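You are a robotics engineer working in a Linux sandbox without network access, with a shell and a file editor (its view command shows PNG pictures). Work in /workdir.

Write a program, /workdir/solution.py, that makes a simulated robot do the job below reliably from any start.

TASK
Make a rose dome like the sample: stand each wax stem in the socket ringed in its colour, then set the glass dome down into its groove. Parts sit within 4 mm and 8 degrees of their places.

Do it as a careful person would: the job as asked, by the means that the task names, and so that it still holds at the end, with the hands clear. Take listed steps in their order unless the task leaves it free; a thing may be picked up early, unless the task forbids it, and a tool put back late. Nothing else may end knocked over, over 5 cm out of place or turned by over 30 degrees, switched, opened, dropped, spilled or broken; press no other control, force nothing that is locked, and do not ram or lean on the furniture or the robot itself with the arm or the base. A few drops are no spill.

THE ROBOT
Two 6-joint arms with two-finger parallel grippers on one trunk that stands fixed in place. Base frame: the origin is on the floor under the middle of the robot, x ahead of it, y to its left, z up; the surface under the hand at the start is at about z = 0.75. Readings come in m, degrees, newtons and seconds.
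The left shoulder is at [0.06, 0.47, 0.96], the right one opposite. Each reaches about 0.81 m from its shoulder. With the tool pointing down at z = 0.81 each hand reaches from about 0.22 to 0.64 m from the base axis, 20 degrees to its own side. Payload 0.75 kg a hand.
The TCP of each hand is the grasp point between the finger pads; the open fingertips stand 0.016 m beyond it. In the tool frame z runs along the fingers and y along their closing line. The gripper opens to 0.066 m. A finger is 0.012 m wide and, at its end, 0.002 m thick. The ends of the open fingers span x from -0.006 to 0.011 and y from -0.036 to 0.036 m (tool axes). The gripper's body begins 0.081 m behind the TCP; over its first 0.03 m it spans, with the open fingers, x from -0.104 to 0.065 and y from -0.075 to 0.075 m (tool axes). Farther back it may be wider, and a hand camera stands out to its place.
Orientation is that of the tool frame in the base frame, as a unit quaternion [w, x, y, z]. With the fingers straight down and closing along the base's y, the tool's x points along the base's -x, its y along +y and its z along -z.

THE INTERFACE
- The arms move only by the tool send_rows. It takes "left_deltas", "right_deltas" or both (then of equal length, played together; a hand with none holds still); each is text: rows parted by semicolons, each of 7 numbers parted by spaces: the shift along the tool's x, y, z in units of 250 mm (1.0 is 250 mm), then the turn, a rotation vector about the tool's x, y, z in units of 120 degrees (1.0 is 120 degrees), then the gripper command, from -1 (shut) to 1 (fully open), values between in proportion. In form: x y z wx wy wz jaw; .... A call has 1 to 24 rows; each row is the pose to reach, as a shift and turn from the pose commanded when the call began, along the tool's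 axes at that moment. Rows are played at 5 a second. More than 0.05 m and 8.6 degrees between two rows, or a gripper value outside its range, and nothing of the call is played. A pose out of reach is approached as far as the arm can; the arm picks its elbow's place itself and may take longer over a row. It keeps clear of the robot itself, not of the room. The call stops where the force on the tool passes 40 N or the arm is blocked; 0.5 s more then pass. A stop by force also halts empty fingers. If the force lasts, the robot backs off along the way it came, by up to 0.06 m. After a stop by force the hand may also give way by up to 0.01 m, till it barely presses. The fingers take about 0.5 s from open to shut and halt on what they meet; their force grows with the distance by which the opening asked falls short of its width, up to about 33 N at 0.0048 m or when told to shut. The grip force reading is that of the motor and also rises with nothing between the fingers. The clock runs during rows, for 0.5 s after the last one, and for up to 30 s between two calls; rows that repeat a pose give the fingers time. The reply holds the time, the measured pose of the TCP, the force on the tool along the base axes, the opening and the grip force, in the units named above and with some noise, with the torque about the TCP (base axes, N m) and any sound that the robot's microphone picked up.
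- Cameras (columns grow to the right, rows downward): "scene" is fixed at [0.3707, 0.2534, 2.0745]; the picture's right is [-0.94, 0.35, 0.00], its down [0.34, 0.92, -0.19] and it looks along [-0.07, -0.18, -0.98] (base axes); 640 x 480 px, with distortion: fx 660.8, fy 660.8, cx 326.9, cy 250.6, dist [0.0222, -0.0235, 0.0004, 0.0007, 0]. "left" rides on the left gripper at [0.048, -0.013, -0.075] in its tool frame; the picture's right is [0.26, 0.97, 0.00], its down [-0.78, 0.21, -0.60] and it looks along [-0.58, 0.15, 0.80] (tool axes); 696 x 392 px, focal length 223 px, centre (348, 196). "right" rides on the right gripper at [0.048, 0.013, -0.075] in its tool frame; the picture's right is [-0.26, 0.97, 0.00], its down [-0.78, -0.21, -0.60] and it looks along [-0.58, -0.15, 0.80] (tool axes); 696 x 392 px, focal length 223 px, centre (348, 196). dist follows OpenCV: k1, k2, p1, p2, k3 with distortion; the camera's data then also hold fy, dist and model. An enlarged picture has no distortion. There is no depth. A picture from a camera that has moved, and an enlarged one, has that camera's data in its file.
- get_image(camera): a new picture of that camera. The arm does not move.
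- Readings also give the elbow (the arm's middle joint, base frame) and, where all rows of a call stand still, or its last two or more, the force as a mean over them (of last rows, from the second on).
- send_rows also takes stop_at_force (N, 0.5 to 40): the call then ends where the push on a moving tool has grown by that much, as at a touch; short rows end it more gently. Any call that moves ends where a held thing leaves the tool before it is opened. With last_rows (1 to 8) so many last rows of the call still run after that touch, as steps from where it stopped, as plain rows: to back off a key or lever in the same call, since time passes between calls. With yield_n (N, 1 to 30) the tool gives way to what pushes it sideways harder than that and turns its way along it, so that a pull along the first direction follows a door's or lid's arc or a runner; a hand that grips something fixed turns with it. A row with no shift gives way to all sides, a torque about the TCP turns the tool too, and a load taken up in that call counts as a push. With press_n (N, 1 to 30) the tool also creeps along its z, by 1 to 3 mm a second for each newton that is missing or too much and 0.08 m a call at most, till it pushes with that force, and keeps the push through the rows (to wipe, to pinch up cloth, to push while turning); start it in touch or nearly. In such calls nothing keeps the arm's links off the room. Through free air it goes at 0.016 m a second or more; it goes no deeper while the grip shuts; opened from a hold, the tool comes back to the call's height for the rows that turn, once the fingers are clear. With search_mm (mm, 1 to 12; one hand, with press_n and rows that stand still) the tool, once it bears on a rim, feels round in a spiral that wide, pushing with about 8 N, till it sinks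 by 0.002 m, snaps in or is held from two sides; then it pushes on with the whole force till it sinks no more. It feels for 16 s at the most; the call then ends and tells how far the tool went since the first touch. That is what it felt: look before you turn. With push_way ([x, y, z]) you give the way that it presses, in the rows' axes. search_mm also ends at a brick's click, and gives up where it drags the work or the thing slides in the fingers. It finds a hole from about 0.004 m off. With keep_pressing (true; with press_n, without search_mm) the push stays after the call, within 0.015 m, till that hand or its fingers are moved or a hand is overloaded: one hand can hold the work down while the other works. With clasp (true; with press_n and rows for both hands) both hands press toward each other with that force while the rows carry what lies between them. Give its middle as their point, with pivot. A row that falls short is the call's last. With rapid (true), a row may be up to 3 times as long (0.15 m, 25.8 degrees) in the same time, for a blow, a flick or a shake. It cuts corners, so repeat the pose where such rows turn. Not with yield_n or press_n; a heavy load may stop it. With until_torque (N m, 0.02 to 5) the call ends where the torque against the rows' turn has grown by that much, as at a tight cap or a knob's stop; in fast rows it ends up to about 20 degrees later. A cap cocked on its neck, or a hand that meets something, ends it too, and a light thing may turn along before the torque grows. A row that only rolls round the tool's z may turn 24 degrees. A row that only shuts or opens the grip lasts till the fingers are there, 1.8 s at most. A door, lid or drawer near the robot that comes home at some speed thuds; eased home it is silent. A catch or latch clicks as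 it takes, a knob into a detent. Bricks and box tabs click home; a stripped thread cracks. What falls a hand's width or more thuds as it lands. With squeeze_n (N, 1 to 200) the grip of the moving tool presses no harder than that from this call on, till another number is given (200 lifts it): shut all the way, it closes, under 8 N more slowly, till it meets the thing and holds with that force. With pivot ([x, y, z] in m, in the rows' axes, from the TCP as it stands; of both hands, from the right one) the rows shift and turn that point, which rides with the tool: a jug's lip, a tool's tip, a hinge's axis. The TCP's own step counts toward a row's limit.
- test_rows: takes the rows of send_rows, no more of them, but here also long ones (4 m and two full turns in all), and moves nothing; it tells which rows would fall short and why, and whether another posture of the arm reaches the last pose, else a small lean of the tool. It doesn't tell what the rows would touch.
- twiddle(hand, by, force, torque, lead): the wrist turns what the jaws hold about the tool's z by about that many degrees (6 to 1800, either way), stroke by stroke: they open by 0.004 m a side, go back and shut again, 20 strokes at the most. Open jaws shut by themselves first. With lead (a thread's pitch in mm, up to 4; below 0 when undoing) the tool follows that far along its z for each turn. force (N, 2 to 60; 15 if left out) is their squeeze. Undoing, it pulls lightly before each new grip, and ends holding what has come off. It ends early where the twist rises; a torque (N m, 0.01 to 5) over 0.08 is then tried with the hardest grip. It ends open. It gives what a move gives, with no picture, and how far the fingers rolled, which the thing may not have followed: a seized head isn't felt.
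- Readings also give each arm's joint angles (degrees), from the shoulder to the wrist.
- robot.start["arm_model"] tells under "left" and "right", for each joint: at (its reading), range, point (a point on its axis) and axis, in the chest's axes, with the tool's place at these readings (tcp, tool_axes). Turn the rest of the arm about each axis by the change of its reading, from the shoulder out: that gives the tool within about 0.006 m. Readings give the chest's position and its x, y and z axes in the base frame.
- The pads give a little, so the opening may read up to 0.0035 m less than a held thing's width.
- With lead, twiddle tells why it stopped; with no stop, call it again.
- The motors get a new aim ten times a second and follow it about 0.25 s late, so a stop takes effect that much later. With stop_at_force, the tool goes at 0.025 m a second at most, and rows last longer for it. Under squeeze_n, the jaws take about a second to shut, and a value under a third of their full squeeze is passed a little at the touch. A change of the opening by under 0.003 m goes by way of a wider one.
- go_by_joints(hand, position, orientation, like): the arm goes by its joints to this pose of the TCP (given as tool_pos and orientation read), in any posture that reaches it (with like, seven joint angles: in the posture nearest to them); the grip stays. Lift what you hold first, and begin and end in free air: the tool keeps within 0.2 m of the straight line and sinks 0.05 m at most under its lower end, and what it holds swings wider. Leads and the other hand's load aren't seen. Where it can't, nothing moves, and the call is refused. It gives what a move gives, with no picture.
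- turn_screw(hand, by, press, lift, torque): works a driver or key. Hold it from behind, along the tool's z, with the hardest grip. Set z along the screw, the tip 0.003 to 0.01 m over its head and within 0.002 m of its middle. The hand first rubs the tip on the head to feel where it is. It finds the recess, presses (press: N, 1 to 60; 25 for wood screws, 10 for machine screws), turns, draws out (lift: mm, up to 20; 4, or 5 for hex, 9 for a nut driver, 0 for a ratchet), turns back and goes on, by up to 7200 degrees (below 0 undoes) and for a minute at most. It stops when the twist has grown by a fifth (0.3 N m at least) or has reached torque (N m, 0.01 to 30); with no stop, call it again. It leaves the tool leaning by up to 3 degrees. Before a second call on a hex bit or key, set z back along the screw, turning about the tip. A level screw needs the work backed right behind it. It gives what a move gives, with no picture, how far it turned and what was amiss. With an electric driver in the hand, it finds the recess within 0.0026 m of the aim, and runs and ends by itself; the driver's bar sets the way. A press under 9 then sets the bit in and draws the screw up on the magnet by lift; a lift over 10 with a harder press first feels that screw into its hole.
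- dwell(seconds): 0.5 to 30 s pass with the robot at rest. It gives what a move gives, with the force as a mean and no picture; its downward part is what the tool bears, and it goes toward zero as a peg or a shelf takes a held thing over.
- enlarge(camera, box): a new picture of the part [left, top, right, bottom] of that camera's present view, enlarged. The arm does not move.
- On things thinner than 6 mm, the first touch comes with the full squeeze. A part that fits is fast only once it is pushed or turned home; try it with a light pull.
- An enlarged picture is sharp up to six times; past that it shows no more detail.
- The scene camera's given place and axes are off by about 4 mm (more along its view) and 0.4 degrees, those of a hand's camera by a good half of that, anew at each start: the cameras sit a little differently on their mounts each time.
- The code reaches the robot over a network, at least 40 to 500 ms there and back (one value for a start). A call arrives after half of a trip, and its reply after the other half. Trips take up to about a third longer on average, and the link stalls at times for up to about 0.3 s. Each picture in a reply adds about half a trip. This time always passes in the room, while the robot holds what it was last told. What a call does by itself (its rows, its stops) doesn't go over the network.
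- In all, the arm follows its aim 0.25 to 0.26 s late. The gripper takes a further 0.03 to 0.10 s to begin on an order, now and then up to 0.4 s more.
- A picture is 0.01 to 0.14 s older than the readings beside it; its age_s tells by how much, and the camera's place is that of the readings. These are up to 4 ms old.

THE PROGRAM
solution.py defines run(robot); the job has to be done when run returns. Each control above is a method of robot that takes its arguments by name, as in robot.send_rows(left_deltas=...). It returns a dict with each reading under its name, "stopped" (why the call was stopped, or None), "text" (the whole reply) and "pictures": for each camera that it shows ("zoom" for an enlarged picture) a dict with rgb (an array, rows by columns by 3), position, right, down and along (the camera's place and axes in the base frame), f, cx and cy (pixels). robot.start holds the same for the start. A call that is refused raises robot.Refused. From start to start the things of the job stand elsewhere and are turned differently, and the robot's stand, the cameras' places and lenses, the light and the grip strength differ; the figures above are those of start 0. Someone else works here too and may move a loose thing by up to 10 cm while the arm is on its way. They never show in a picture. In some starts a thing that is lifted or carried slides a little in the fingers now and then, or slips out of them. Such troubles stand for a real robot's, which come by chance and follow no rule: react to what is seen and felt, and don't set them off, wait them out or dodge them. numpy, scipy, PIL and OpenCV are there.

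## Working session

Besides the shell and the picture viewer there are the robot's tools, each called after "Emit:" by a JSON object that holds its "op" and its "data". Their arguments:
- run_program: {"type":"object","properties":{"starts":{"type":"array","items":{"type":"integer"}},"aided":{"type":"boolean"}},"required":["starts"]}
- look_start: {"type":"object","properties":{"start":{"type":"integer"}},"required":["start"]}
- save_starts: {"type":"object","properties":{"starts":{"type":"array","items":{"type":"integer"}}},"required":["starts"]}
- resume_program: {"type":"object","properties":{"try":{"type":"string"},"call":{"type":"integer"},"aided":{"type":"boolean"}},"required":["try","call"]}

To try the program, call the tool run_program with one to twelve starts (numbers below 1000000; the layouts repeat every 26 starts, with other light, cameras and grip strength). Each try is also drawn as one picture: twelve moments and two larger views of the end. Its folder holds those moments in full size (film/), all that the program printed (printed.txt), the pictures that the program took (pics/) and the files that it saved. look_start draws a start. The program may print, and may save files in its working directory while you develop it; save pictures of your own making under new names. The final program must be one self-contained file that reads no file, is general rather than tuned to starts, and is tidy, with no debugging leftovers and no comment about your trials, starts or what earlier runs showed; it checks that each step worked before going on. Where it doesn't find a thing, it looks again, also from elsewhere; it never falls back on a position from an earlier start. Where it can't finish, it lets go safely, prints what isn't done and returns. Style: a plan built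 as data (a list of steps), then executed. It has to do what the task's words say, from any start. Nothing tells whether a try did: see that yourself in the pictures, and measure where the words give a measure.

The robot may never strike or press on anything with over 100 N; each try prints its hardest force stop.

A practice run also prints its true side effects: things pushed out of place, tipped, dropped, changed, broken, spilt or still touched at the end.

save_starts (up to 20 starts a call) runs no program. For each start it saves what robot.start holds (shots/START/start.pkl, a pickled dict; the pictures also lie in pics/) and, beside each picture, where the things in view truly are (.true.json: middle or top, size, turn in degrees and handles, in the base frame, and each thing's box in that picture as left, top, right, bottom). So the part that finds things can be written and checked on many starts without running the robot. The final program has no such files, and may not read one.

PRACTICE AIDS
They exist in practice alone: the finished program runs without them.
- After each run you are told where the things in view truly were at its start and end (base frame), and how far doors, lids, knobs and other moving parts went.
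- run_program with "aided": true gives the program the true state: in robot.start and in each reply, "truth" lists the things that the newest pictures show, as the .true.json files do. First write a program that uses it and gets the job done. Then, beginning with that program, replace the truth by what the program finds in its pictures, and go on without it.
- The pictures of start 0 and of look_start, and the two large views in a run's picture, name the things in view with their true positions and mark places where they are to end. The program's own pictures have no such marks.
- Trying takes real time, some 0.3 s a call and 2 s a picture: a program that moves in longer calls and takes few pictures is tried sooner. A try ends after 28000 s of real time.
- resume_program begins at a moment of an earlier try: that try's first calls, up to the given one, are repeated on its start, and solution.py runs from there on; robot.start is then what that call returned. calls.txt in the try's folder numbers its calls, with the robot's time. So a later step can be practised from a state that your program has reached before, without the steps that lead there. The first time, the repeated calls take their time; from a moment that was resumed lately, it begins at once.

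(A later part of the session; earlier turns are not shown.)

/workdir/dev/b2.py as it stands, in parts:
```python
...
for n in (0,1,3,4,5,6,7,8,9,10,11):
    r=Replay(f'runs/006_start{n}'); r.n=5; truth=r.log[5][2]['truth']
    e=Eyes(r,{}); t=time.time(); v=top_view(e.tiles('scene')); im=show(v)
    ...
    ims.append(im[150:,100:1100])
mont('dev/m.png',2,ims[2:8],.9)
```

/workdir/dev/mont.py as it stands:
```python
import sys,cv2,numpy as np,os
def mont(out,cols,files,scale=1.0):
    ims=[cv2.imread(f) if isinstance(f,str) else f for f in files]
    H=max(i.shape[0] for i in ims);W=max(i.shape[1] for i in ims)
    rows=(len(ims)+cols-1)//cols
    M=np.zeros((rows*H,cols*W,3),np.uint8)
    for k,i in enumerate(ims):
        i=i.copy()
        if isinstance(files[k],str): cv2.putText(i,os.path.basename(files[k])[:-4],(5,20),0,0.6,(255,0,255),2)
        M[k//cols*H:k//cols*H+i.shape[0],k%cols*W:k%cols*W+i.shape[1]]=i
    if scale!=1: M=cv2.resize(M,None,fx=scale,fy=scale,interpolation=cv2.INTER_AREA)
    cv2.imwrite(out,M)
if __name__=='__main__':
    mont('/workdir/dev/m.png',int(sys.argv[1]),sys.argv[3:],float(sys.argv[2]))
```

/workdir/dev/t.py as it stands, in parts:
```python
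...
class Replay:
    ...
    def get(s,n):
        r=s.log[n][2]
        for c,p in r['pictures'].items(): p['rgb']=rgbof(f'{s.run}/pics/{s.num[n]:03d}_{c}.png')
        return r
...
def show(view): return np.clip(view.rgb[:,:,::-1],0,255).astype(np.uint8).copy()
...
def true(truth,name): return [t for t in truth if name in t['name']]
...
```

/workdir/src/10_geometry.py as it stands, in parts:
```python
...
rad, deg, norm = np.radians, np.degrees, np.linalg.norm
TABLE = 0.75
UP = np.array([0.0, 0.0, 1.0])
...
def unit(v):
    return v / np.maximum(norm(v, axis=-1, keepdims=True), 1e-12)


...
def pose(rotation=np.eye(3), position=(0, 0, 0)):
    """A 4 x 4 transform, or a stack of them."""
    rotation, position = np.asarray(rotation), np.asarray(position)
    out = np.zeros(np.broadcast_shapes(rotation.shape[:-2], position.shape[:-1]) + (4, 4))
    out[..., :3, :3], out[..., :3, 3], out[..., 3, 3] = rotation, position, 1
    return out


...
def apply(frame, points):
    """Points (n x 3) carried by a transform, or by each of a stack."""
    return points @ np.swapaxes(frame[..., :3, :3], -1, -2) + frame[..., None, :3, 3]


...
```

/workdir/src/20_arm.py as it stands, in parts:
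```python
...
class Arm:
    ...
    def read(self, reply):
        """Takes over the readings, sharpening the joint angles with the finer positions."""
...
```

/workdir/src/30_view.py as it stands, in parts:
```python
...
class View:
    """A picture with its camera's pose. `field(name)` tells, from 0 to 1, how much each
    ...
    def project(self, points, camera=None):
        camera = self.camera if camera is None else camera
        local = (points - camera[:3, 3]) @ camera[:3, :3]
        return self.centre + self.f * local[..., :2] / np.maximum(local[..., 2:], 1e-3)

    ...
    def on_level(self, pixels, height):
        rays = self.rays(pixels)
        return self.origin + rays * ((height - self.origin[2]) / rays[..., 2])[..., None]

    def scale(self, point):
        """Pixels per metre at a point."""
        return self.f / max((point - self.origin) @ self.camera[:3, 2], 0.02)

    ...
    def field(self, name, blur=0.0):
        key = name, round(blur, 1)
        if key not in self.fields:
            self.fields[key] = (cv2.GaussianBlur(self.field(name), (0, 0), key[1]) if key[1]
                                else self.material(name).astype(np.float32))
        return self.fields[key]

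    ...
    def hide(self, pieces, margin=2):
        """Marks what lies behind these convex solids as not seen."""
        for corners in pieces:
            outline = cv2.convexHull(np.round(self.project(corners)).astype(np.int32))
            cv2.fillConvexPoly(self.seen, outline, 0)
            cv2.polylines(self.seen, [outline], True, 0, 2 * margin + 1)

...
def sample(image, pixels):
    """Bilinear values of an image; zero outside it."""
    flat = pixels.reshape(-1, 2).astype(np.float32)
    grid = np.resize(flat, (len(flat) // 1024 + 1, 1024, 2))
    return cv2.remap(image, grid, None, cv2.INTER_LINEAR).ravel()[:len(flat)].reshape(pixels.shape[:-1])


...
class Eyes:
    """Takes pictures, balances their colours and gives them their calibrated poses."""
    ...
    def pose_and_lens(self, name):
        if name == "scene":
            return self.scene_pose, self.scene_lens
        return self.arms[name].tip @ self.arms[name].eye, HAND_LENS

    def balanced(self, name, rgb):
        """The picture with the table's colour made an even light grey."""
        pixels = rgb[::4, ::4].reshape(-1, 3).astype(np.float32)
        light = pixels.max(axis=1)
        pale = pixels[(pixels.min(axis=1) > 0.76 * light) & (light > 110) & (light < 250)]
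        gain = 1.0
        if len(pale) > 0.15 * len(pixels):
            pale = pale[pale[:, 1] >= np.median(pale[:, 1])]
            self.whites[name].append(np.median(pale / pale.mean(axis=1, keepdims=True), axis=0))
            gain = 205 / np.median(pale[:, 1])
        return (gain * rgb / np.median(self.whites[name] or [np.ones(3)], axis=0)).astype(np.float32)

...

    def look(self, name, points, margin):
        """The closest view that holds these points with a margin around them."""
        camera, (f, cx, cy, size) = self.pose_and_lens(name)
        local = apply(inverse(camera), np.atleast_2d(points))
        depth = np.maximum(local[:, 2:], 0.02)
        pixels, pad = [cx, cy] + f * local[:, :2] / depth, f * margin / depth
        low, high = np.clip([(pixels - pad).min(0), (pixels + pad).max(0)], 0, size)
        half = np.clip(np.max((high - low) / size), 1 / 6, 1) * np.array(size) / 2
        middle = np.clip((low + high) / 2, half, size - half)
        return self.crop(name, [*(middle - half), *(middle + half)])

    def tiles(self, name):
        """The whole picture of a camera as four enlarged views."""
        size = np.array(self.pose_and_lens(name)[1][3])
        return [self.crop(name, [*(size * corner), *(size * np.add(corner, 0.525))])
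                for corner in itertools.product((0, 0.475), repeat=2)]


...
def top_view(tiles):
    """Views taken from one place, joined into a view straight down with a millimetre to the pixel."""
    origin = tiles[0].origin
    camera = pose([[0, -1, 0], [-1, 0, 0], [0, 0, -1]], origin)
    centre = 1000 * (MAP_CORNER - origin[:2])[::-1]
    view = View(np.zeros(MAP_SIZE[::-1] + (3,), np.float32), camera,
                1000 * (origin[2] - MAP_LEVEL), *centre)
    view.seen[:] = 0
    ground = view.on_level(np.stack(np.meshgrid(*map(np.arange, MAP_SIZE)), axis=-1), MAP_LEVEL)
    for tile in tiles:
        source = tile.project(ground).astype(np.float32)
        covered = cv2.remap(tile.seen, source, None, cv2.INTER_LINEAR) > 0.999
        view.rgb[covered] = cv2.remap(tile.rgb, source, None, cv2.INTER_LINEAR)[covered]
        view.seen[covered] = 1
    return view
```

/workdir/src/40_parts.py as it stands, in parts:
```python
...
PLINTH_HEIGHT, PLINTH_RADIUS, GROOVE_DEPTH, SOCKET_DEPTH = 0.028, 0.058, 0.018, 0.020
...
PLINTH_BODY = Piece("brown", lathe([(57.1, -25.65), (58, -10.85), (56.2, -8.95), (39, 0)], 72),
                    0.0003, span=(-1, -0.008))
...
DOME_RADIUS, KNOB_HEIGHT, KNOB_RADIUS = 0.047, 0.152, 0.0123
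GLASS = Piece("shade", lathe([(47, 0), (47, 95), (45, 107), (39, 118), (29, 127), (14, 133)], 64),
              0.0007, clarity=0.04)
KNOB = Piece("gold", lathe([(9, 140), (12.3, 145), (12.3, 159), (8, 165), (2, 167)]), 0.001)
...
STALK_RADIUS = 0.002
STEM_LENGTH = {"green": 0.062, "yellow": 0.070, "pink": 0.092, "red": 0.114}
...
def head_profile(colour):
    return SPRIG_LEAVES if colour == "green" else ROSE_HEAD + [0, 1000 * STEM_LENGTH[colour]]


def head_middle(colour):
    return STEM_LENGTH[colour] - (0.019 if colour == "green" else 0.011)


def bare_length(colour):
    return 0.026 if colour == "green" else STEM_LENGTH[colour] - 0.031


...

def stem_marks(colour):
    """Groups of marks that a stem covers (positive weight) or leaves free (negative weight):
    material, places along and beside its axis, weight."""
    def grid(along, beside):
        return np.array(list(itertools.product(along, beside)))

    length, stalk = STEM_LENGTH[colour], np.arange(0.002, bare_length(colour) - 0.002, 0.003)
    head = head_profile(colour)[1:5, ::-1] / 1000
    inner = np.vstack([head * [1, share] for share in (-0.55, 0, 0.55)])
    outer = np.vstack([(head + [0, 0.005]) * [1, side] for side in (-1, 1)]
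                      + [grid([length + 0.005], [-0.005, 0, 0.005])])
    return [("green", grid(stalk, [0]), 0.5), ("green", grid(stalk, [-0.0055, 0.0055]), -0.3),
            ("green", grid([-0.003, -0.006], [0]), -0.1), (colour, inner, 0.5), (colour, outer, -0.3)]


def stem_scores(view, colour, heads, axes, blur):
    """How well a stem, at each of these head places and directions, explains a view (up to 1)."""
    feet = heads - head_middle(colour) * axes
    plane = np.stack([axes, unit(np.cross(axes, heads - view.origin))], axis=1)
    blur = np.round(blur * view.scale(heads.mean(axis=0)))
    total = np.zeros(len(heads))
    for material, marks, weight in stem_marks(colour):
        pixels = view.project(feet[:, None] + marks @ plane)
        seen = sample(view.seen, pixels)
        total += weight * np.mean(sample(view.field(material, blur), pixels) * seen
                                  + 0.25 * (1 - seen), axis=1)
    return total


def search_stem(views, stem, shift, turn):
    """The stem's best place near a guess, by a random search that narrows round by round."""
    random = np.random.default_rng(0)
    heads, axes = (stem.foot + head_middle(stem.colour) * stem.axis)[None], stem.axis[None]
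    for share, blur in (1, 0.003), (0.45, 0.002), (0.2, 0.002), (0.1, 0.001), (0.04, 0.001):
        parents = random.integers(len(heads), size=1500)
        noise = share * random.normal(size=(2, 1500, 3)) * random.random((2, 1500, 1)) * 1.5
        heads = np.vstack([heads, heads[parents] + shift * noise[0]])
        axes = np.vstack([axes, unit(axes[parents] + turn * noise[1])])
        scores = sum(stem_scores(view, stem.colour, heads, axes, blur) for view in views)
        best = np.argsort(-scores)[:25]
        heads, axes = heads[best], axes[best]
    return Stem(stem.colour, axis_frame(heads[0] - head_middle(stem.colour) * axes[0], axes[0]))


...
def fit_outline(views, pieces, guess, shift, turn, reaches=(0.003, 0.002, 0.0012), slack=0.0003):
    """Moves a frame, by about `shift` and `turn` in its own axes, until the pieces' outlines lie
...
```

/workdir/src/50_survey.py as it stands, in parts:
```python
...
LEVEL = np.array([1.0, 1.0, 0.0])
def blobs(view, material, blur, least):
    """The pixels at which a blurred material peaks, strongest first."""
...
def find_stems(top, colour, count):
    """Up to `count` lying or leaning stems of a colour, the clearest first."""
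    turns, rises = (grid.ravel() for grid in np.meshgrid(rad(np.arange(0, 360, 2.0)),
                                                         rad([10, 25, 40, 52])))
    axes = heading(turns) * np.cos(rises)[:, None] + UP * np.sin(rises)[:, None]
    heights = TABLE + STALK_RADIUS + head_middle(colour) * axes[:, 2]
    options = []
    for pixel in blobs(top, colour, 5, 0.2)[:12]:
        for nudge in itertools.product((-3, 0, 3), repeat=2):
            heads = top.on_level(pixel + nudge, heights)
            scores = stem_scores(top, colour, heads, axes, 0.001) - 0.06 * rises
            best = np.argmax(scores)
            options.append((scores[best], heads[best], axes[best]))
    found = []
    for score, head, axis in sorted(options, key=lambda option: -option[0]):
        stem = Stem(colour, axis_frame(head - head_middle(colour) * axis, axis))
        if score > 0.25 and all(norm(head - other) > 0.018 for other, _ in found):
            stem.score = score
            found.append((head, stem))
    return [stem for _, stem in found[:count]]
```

```bash
cd /workdir && python3 - <<'EOF'
exec(open('/workdir/dev/t.py').read())
r=Replay('runs/006_start0')
for i,e in enumerate(r.log): print(i,e[0],[t['name'][:6] for t in e[2].get('truth',[])], e[2]['t'])
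EOF
```

```text
0 start ['yellow', 'pink w', 'red wa', 'green ', 'green ', 'green ', 'glass ', 'walnut', 'finish', 'drying', 'warmin'] 0.0
1 send_rows ['yellow', 'pink w', 'red wa', 'green ', 'green ', 'green ', 'glass ', 'walnut', 'finish', 'drying', 'warmin'] 1.0
2 go_by_joints ['yellow', 'pink w', 'red wa', 'green ', 'green ', 'green ', 'glass ', 'walnut', 'finish', 'drying', 'warmin'] 3.8
3 send_rows ['yellow', 'pink w', 'red wa', 'green ', 'green ', 'green ', 'glass ', 'walnut', 'finish', 'drying', 'warmin'] 5.2
4 go_by_joints ['yellow', 'pink w', 'red wa', 'green ', 'green ', 'green ', 'glass ', 'finish'] 7.7Traceback (most recent call last):
  File "<stdin>", line 3, in <module>
KeyError: 't'
```

```bash
cd /workdir && python3 - <<'EOF'
exec(open('/workdir/dev/t.py').read())
r=Replay('runs/006_start0')
for i,e in enumerate(r.log): print(i,e[0],[t['name'][:6] for t in e[2].get('truth',[])], list(e[2].keys())[:5])
print(r.log[3][2]['truth'][:2]); print(r.log[3][2]['text'])
EOF
sed -i "s/truth=r.log\[5\]\[2\]\['truth'\]/truth=sum((e[2].get('truth',[]) for e in r.log),[])/" dev/b2.py; python3 dev/b2.py | sed 's/np.float64//g'
```

```text
0 start ['yellow', 'pink w', 'red wa', 'green ', 'green ', 'green ', 'glass ', 'walnut', 'finish', 'drying', 'warmin'] ['stopped', 'text', 't', 'left_tool_pos', 'left_orientation']
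1 send_rows ['yellow', 'pink w', 'red wa', 'green ', 'green ', 'green ', 'glass ', 'walnut', 'finish', 'drying', 'warmin'] ['stopped', 'text', 't', 'left_tool_pos', 'left_orientation']
2 go_by_joints ['yellow', 'pink w', 'red wa', 'green ', 'green ', 'green ', 'glass ', 'walnut', 'finish', 'drying', 'warmin'] ['stopped', 'text', 't', 'left_tool_pos', 'left_orientation']
3 send_rows ['yellow', 'pink w', 'red wa', 'green ', 'green ', 'green ', 'glass ', 'walnut', 'finish', 'drying', 'warmin'] ['stopped', 'text', 't', 'left_tool_pos', 'left_orientation']
4 go_by_joints ['yellow', 'pink w', 'red wa', 'green ', 'green ', 'green ', 'glass ', 'finish'] ['stopped', 'text', 't', 'left_tool_pos', 'left_orientation']
5 get_image ['yellow', 'pink w', 'red wa', 'green ', 'green ', 'green ', 'glass ', 'finish'] ['stopped', 'text', 'taken', 'truth', 'pictures']
6 enlarge ['yellow', 'pink w', 'red wa', 'green ', 'green ', 'green ', 'glass ', 'finish'] ['stopped', 'text', '1.91 times; it has an f, cx and cy of its own', 'truth', 'pictures']
7 enlarge ['yellow', 'pink w', 'red wa', 'green ', 'green ', 'green ', 'glass ', 'finish'] ['stopped', 'text', '1.91 times; it has an f, cx and cy of its own', 'truth', 'pictures']
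8 enlarge ['yellow', 'pink w', 'red wa', 'green ', 'green ', 'green ', 'glass ', 'finish'] ['stopped', 'text', '1.91 times; it has an f, cx and cy of its own', 'truth', 'pictures']
9 enlarge ['yellow', 'pink w', 'red wa', 'green ', 'green ', 'green ', 'glass ', 'finish'] ['stopped', 'text', '1.91 times; it has an f, cx and cy of its own', 'truth', 'pictures']
[{'name': 'yellow wax rose stem', 'centre': [0.356, -0.127, 0.759], 'size': [0.03, 0.03, 0.07], 'yaw': -51.0, 'tilt': 78, 'foot_top_z': [0.734, 0.784]}, {'name': 'pink wax rose stem', 'centre': [0.541, 0.234, 0.759], 'size': [0.03, 0.03, 0.092], 'yaw': -103.0, 'tilt': 81, 'foot_top_z': [0.737, 0.781]}]
t: 5.2
left_tool_pos: [0.2372, 0.594, 1.1352]
left_orientation: [-0.002, -0.3, 0.954, 0.001]
left_ft_force: [3.9, 1.9, 2.1]
left_wrist_torque: [0.07, -0.17, -0.03]
left_opening: 0.066
left_finger_force: 0.1
left_joint angles: [-34.8, -25.0, 0.0, 99.9, -0.2, 105.3, 0.0]
left_elbow: [-0.0001, 0.4279, 1.257]
right_tool_pos: [0.323, -0.1414, 1.0447]
right_orientation: [0.004, -0.003, 1.0, 0.004]
right_ft_force: [0.7, -0.1, -4.0]
right_wrist_torque: [0.21, -0.05, -0.02]
right_opening: 0.066
right_finger_force: 0.1
right_joint angles: [51.3, 11.6, 0.0, 77.9, 0.0, 89.9, 51.0]
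right_elbow: [0.134, -0.3769, 1.2421]
right joints allow a turn about the tool's z of: [120.0, -220.0]
chest position: [0.0001, 0.0002, 0.96]
chest axes: [[1.0, 0.0, 0.0], [0.0, 1.0, 0.0], [0.0, 0.0, 1.0]]
0 off [-6.3859 -9.4064  0.    ] yaw -0.0 edge -0.168 dome [] sample [array([ 1.1218, -2.9457])] block [0.4494 1.0414] [108.5796 167.8047  50.    ]
    red [((0.7), 4), ((0.66), 40)]    yellow [((0.67), 8), ((0.67), 21)]    pink [((0.71), 1), ((0.66), 13)]    green [((0.74), 22), ((0.71), 23), ((0.63), 9), ((0.6), 4)] 15.1s
1 off [ 6.1681 -2.752   0.    ] yaw 0.5 edge -0.168 dome [] sample [] block [-2.8792 -2.5236] [111.0068 171.9132  50.    ]
    red [((0.73), 3), ((0.64), 44)]    yellow [((0.81), 1), ((0.54), 18)]    pink [((0.79), 3), ((0.75), 14)]    green [((0.8), 18), ((0.77), 10), ((0.7), 10), ((0.68), 1)] 8.5s
3 off [ 2.7259 -2.3349  0.    ] yaw 0.1 edge -0.166 dome [array([-0.5921,  0.9801])] sample [array([ 0.5765, -0.4662])] block [-1.7423  1.093 ] [111.419  173.3095  50.    ]
    red [((0.82), 4), ((0.74), 37)]    yellow [((0.37), 18), ((0.31), 2)]    pink [((0.8), 3), ((0.73), 14)]    green [((0.78), 3), ((0.77), 19), ((0.72), 2), ((0.69), 4)] 9.5s
4 off [-8.7819 -7.887   0.    ] yaw 0.0 edge -0.172 dome [array([-1.0663, -1.3224])] sample [array([ 1.2391, -3.44  ])] block [0.9426 1.3894] [168.3704 108.3084  50.    ]
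    red [((0.61), 4), ((0.57), 39)]    yellow [((0.63), 21), ((0.42), 38)]    pink [((0.68), 1), ((0.6), 13)]    green [((0.75), 23), ((0.75), 24), ((0.63), 9)] 9.1s
5 off [-1.812   4.4134  0.    ] yaw 0.1 edge -0.19 dome [array([0.467 , 0.1423])] sample [array([ 0.8377, -0.5721])] block [ 3.2789 -0.4174] [166.704  113.4376  50.    ]
    red [((0.72), 17), ((0.71), 39)]    yellow [((0.78), 2), ((0.69), 16)]    pink [((0.73), 1), ((0.7), 35)]    green [((0.8), 12), ((0.78), 18), ((0.75), 10), ((0.67), 2)] 10.2s
6 off [-3.5844  3.9953  0.    ] yaw 0.0 edge -0.166 dome [array([ 0.4328, -0.0046])] sample [array([ 2.52  , -4.6275])] block [-0.3114 -1.9932] [171.9788 108.101   50.    ]
    red [((0.76), 4), ((0.68), 36)]    yellow [((0.68), 21), ((0.4), 6)]    pink [((0.75), 2), ((0.67), 25)]    green [((0.74), 3), ((0.72), 25), ((0.72), 9), ((0.71), 23)] 8.5s
7 off [4.3158 5.9938 0.    ] yaw -0.3 edge -0.168 dome [] sample [array([-1.9205,  0.0608])] block [ 0.8415 -1.4781] [170.8665 116.6281  50.    ]
    red [((0.73), 5), ((0.69), 33)]    yellow [((0.48), 462), ((0.43), 18)]    pink [((0.77), 4), ((0.69), 29)]    green [((0.79), 18), ((0.69), 22), ((0.66), 25), ((0.44), 182)] 7.6sTraceback (most recent call last):
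  File "/workdir/dev/b2.py", line 13, in <module>
    print(n,'off',off*1000,'yaw',deg(rotvec(pl[:3,:3])[2]).round(1),'edge',round(edge-pl[0,3],3),'dome',[(f[:2,3]-off[:2]-true(truth,'glass')[0]['centre'][:2])*1000 for f in lo],'sample',[(f[:2,3]-off[:2]-true(truth,'sample')[0]['centre'][:2])*1000 for f in mo],'block',(bl[0][:2,3]-off[:2]-true(truth,'block')[0]['centre'][:2])*1000,bl[1]*2000)
                                                                                                                                                                                                             ~~~~~~~~~~~~~~~~~~~~^^^
IndexError: list index out of range
```

```bash
cd /workdir && cat >> dev/t.py <<'EOF'
def shot_truth(n): return sum((json.load(open(f))['things'] for f in sorted(glob.glob(f'/workdir/shots/{n%26}/pics/*.true.json'))),[])
EOF
sed -i "s/truth=sum((e\[2\].get('truth',\[\]) for e in r.log),\[\])/truth=sum((e[2].get('truth',[]) for e in r.log),[])+shot_truth(n)+[dict(name='sample',centre=[0,0,0])]/; s/ims\[2:8\]/ims[:6]/" dev/b2.py; python3 dev/b2.py | sed 's/np.float64//g' | tail -8
```

```text
8 off [ 8.2383 -4.5629  0.    ] yaw 0.1 edge -0.165 dome [array([ 0.009 , -0.8801])] sample [array([ 489.5365, -316.1657])] block [ 0.3466 -2.9224] [108.4277 172.4985  50.    ]
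    red [((0.8), 9), ((0.77), 25)]    yellow [((0.74), 2), ((0.72), 22)]    pink [((0.81), 1), ((0.71), 14)]    green [((0.79), 3), ((0.78), 24), ((0.78), 24), ((0.75), 2)] 3.8s
9 off [ 2.5498 -0.1583  0.    ] yaw 0.2 edge -0.168 dome [array([0.7398, 0.6399])] sample [array([ 1.6312, -0.4027])] block [ 0.7337 -0.0933] [166.9767 109.0259  50.    ]
    red [((0.75), 5)]    yellow [((0.68), 22), ((0.42), 36)]    pink [((0.7), 3), ((0.62), 30)]    green [((0.73), 9), ((0.67), 24), ((0.65), 9), ((0.58), 243)] 4.9s
10 off [ 3.392  -5.9284  0.    ] yaw 0.3 edge -0.166 dome [] sample [] block [ 23.6067 440.6843] [ 61.1821 318.7388  50.    ]
    red [((0.69), 72), ((0.57), 43)]    yellow [((0.68), 3), ((0.48), 711)]    pink [((0.63), 16), ((0.63), 3)]    green [((0.81), 17), ((0.74), 18), ((0.73), 23)] 3.9s
11 off [-2.2782 -0.5152  0.    ] yaw 0.1 edge -0.167 dome [array([ 0.7315, -1.3256])] sample [array([ 1.1877, -3.3896])] block [0.4671 1.3292] [169.1319 109.1491  50.    ]
    red [((0.75), 3), ((0.75), 31)]    yellow [((0.7), 21), ((0.41), 40)]    pink [((0.79), 2), ((0.72), 13)]    green [((0.74), 10), ((0.74), 3), ((0.69), 18), ((0.69), 9)] 4.4s
```

View /workdir/dev/m.png

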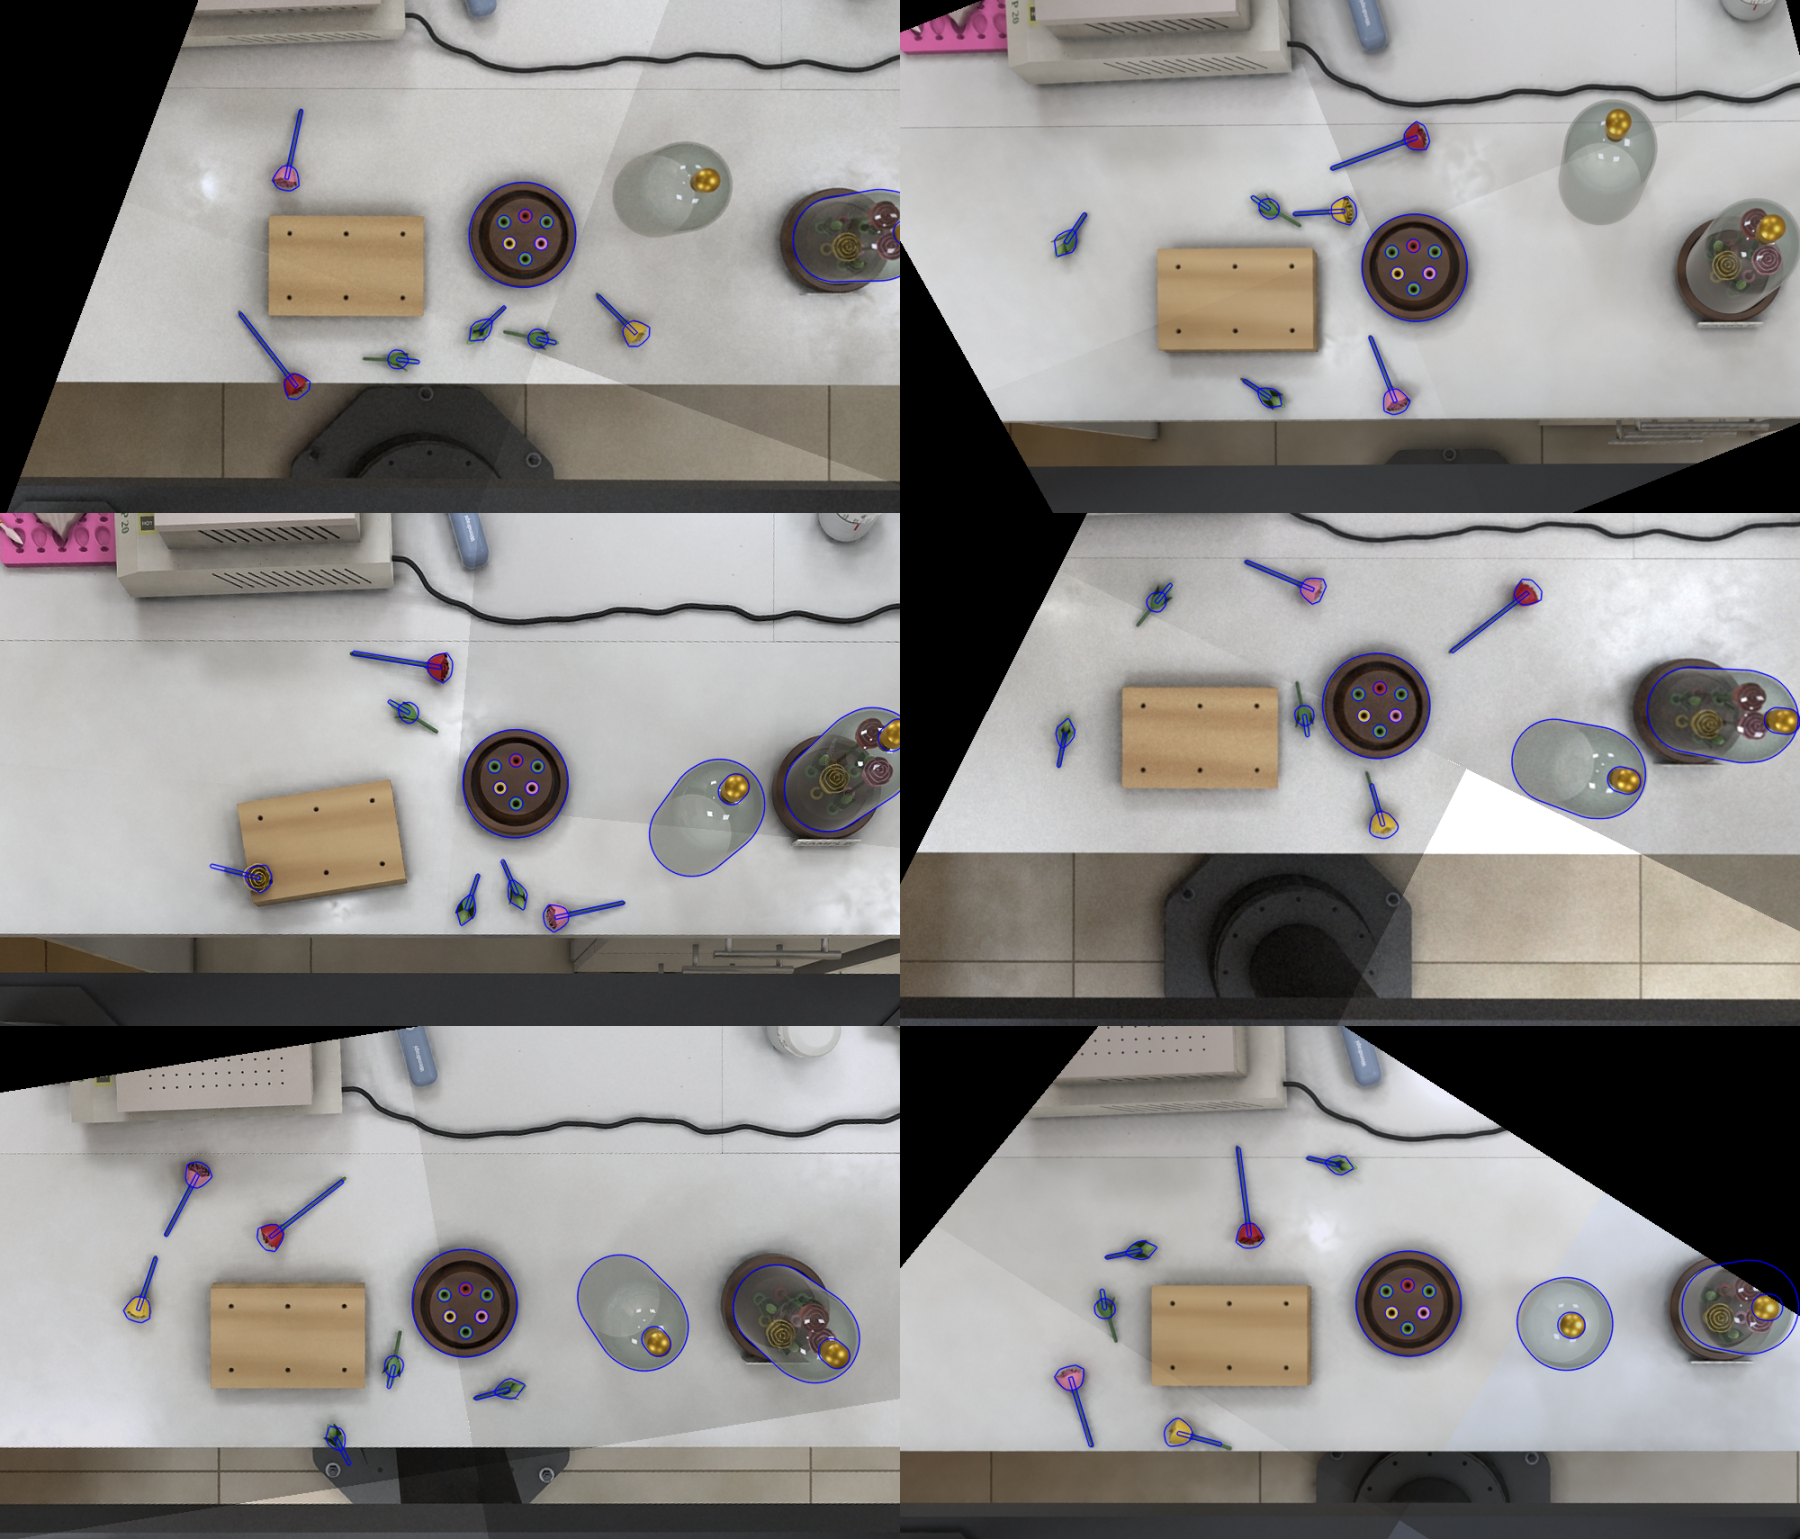

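```bash
cd /workdir && python3 - <<'EOF'
p='/workdir/src/30_view.py'; s=open(p).read()
a=s.index('    def balanced(self, name, rgb):'); b=s.index('    def look(self')
s=s[:a]+'''    def balance(self, name, view):
        """Scales a view's colours so that the table top is a light grey."""
        rows, columns = np.nonzero(view.seen[::4, ::4])
        ahead = view.on_level(4 * np.stack([columns, rows], axis=1), TABLE)[:, 0] > 0.33
        pixels = view.rgb[4 * rows[ahead], 4 * columns[ahead]]
        light = pixels.max(axis=1)
        pale = pixels[(pixels.min(axis=1) > 0.72 * light) & (light > 110)]
        gain = 1.0
        if len(pale) > 1000:
            gain = 200 / np.median(pale[:, 1])
            pale = pale[pale.max(axis=1) < 250]
        if len(pale) > 1000:
            self.whites[name].append(np.median(pale / pale[:, 1:2], axis=0))
        view.rgb *= gain / np.median(self.whites[name] or [np.ones(3)], axis=0)

    def crop(self, name, box):
        """An enlarged view of a box in a camera's picture."""
        picture = self.robot.enlarge(camera=name, box=[int(round(x)) for x in box])["pictures"]["zoom"]
        view = View(picture["rgb"].astype(np.float32), self.pose_and_lens(name)[0],
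                    picture["f"], picture["cx"], picture["cy"])
        if name in self.arms:
            arm = self.arms[name]
            view.hide([apply(arm.tip, piece) for piece in finger_solids(arm.opening)])
        self.balance(name, view)
        return view

'''+s[b:]
s=s.replace('''    for tile in tiles:
        source = tile.project(ground).astype(np.float32)
        covered = cv2.remap(tile.seen, source, None, cv2.INTER_LINEAR) > 0.999
        view.rgb[covered] = cv2.remap(tile.rgb, source, None, cv2.INTER_LINEAR)[covered]
        view.seen[covered] = 1
    return view''','''    layers = []
    for tile in tiles:
        source = tile.project(ground).astype(np.float32)
        layers.append((cv2.remap(tile.seen, source, None, cv2.INTER_LINEAR) > 0.999,
                       cv2.remap(tile.rgb, source, None, cv2.INTER_LINEAR)))
    for covered, rgb in sorted(layers, key=lambda layer: -layer[0].sum()):
        shared, new = covered & (view.seen > 0), covered & (view.seen == 0)
        gain = np.median((view.rgb[shared] + 1) / (rgb[shared] + 1)) if shared.sum() > 200 else 1
        view.rgb[new], view.seen[new] = gain * rgb[new], 1
    return view''')
open(p,'w').write(s)

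p='/workdir/src/40_parts.py'; s=open(p).read()
a=s.index('def stem_marks'); b=s.index('def search_stem')
s=s[:a]+'''def stem_scores(view, colour, heads, axes, blur):
    """How well a stem, at each of these head places and directions, explains a view: up to 1
    for the head, and 1 for every 30 mm of stalk that shows as a thin green line."""
    def cover(material, marks):
        pixels = view.project(feet[:, None] + marks @ plane)
        return sample(view.field(material, blur), pixels), sample(view.seen, pixels)

    feet, across = heads - head_middle(colour) * axes, np.cross(axes, unit(heads - view.origin))
    plane = np.stack([axes, unit(across)], axis=1)
    flank = [0, STALK_RADIUS + 0.002 + blur]
    blur = np.round(blur * view.scale(heads.mean(axis=0)))

    stalk = np.outer(np.arange(0.001, bare_length(colour), 0.002), [1, 0])
    line, seen = cover("green", stalk)
    line = line - (cover("green", stalk + flank)[0] + cover("green", stalk - flank)[0]) / 2
    score = np.sum((line - 0.12) * seen, axis=1) * norm(across, axis=1) * 0.002 / 0.03

    head = head_profile(colour)[1:5, ::-1] / 1000
    inner = np.vstack([head * [1, share] for share in (-0.55, 0, 0.55)])
    outer = np.vstack([(head + [0, 0.005]) * [1, side] for side in (-1, 1)]
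                      + [[STEM_LENGTH[colour] + 0.005, 0]] * 2)
    for marks, weight in (inner, 1.0), (outer, -0.6):
        share, seen = cover(colour, marks)
        score += weight * np.mean(share * seen + 0.25 * (1 - seen), axis=1)
    return score


'''+s[b:]
open(p,'w').write(s)
p='/workdir/src/50_survey.py'; s=open(p).read()
s=s.replace("- 0.06 * rises","- 0.15 * rises")
open(p,'w').write(s)
EOF
cat > dev/b3.py <<'EOF'
exec(open('/workdir/dev/t.py').read())
ims=[]
for n in (0,1,7,10):
    r=Replay(f'runs/006_start{n}'); r.n=5
    e=Eyes(r,{}); top=v=top_view(e.tiles('scene')); F=v.field
    for pixel in blobs(top, "gold", 6, 0.4)[:8]:
        floor = TABLE + PLINTH_HEIGHT - GROOVE_DEPTH
        base = top.on_level(pixel, floor + KNOB_HEIGHT) - KNOB_HEIGHT * UP
        body = fit_outline([top], [PLINTH_BODY], pose(position=base + GROOVE_DEPTH * UP),0.004 * LEVEL, 0, (0.007, 0.004, 0.002))
        base = top.on_level(pixel, TABLE + KNOB_HEIGHT) - KNOB_HEIGHT * UP
        fit = fit_outline([top], [GLASS, KNOB], pose(position=base),0.004 * LEVEL, 0, (0.005, 0.003))
        print(n,pixel,body.support,fit.support)
    c=F('green')[...,None]*[0,255,0]+F('red')[...,None]*[0,0,255]+F('gold')[...,None]*[0,255,255]+F('pink')[...,None]*[255,100,255]+F('brown')[...,None]*[120,0,0]+F('wood')[...,None]*[50,50,50]
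    ims+=[show(v)[60:,100:1150],np.clip(c,0,255).astype(np.uint8)[60:,100:1150]]
mont('dev/m.png',2,ims,.7)
EOF
python3 dev/b3.py; python3 dev/b2.py | sed 's/np.float64//g' | grep red; python3 dev/b3.py >/dev/null
```

```text
0 [1112  408] [[0.688]] [[0.6131 0.6471]]
0 [885 350] [[0.0161]] [[1.     0.4688]]
0 [803 518] [[0.0244]] [[0.     0.4688]]
1 [1068  402] [[0.6371]] [[0.4692 0.5294]]
1 [898 285] [[0.0161]] [[1.     0.4857]]
1 [590 384] [[0.121]] [[0.0873 0.2059]]
7 [1079  398] [[0.584]] [[0.6312 0.6757]]
7 [873 422] [[0.0161]] [[1.     0.4857]]
7 [404 433] [[0.1129]] [[0.1679 0.5429]]
7 [ 53 119] [[0.0469]] [[0.0539 0.0238]]
10 [1065  390] [[0.6]] [[0.5789 0.5294]]
10 [818 467] [[0.0163]] [[0.9919 0.5   ]]
10 [363 399] [[0.0242]] [[0.1288 0.4242]]
    red [((2.1), 4), ((1.91), 18)]    yellow [((1.39), 8), ((1.25), 21)]    pink [((1.66), 1), ((1.43), 13)]    green [((1.1), 3), ((1.04), 5), ((1.02), 1), ((0.97), 19)] 5.7s
    red [((2.24), 3), ((1.92), 18)]    yellow [((1.66), 1), ((0.86), 351)]    pink [((1.94), 3), ((1.87), 14)]    green [((1.33), 3), ((1.16), 1), ((1.15), 10), ((0.88), 18)] 4.2s
    red [((2.59), 3), ((2.05), 20)]    yellow [((0.64), 18), ((0.47), 24)]    pink [((2.05), 3), ((1.9), 13)]    green [((1.33), 3), ((1.28), 3), ((1.21), 2), ((1.0), 23)] 3.8s
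    red [((1.63), 4), ((1.44), 39)]    yellow [((1.19), 21), ((0.73), 4)]    pink [((1.52), 1), ((1.35), 23)]    green [((1.07), 10), ((1.01), 3), ((0.99), 24), ((0.79), 2)] 3.3s
    red [((2.29), 30), ((2.27), 18)]    yellow [((1.62), 2)]    pink [((1.72), 14), ((1.68), 3)]    green [((1.21), 10), ((1.21), 4), ((1.18), 12), ((0.9), 24)] 4.3s
    red [((1.83), 36), ((1.67), 20)]    yellow [((1.38), 2), ((1.16), 21)]    pink [((1.8), 2), ((1.36), 14)]    green [((1.24), 3), ((1.17), 2), ((0.98), 17)] 3.5s
    red [((2.19), 20), ((2.03), 5)]    yellow [((0.81), 462), ((0.75), 452)]    pink [((2.01), 3), ((1.68), 29)]    green [((1.15), 2), ((1.12), 5), ((1.08), 2), ((0.94), 16)] 3.9s
    red [((2.49), 26), ((2.15), 9)]    yellow [((1.55), 2), ((0.87), 11)]    pink [((2.12), 2), ((1.61), 13)]    green [((1.29), 3), ((1.29), 2), ((1.22), 2), ((0.97), 18)] 3.0s
    red [((2.16), 5), ((1.52), 19)]    yellow [((1.3), 8), ((1.19), 21)]    pink [((1.61), 3), ((1.39), 23)]    green [((1.19), 9), ((1.09), 10), ((1.06), 9), ((0.69), 237)] 4.2s
    red [((1.73), 22), ((1.54), 8)]    yellow [((1.26), 3), ((0.82), 712)]    pink [((1.36), 4), ((1.33), 16)]    green [((1.02), 17), ((1.01), 18), ((0.99), 4), ((0.93), 2)] 3.6s
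    red [((2.24), 17), ((2.17), 3)]    yellow [((1.26), 9), ((1.13), 21)]    pink [((1.95), 2), ((1.76), 13)]    green [((1.26), 2), ((1.25), 3), ((1.19), 2), ((1.07), 17)] 3.3s
```

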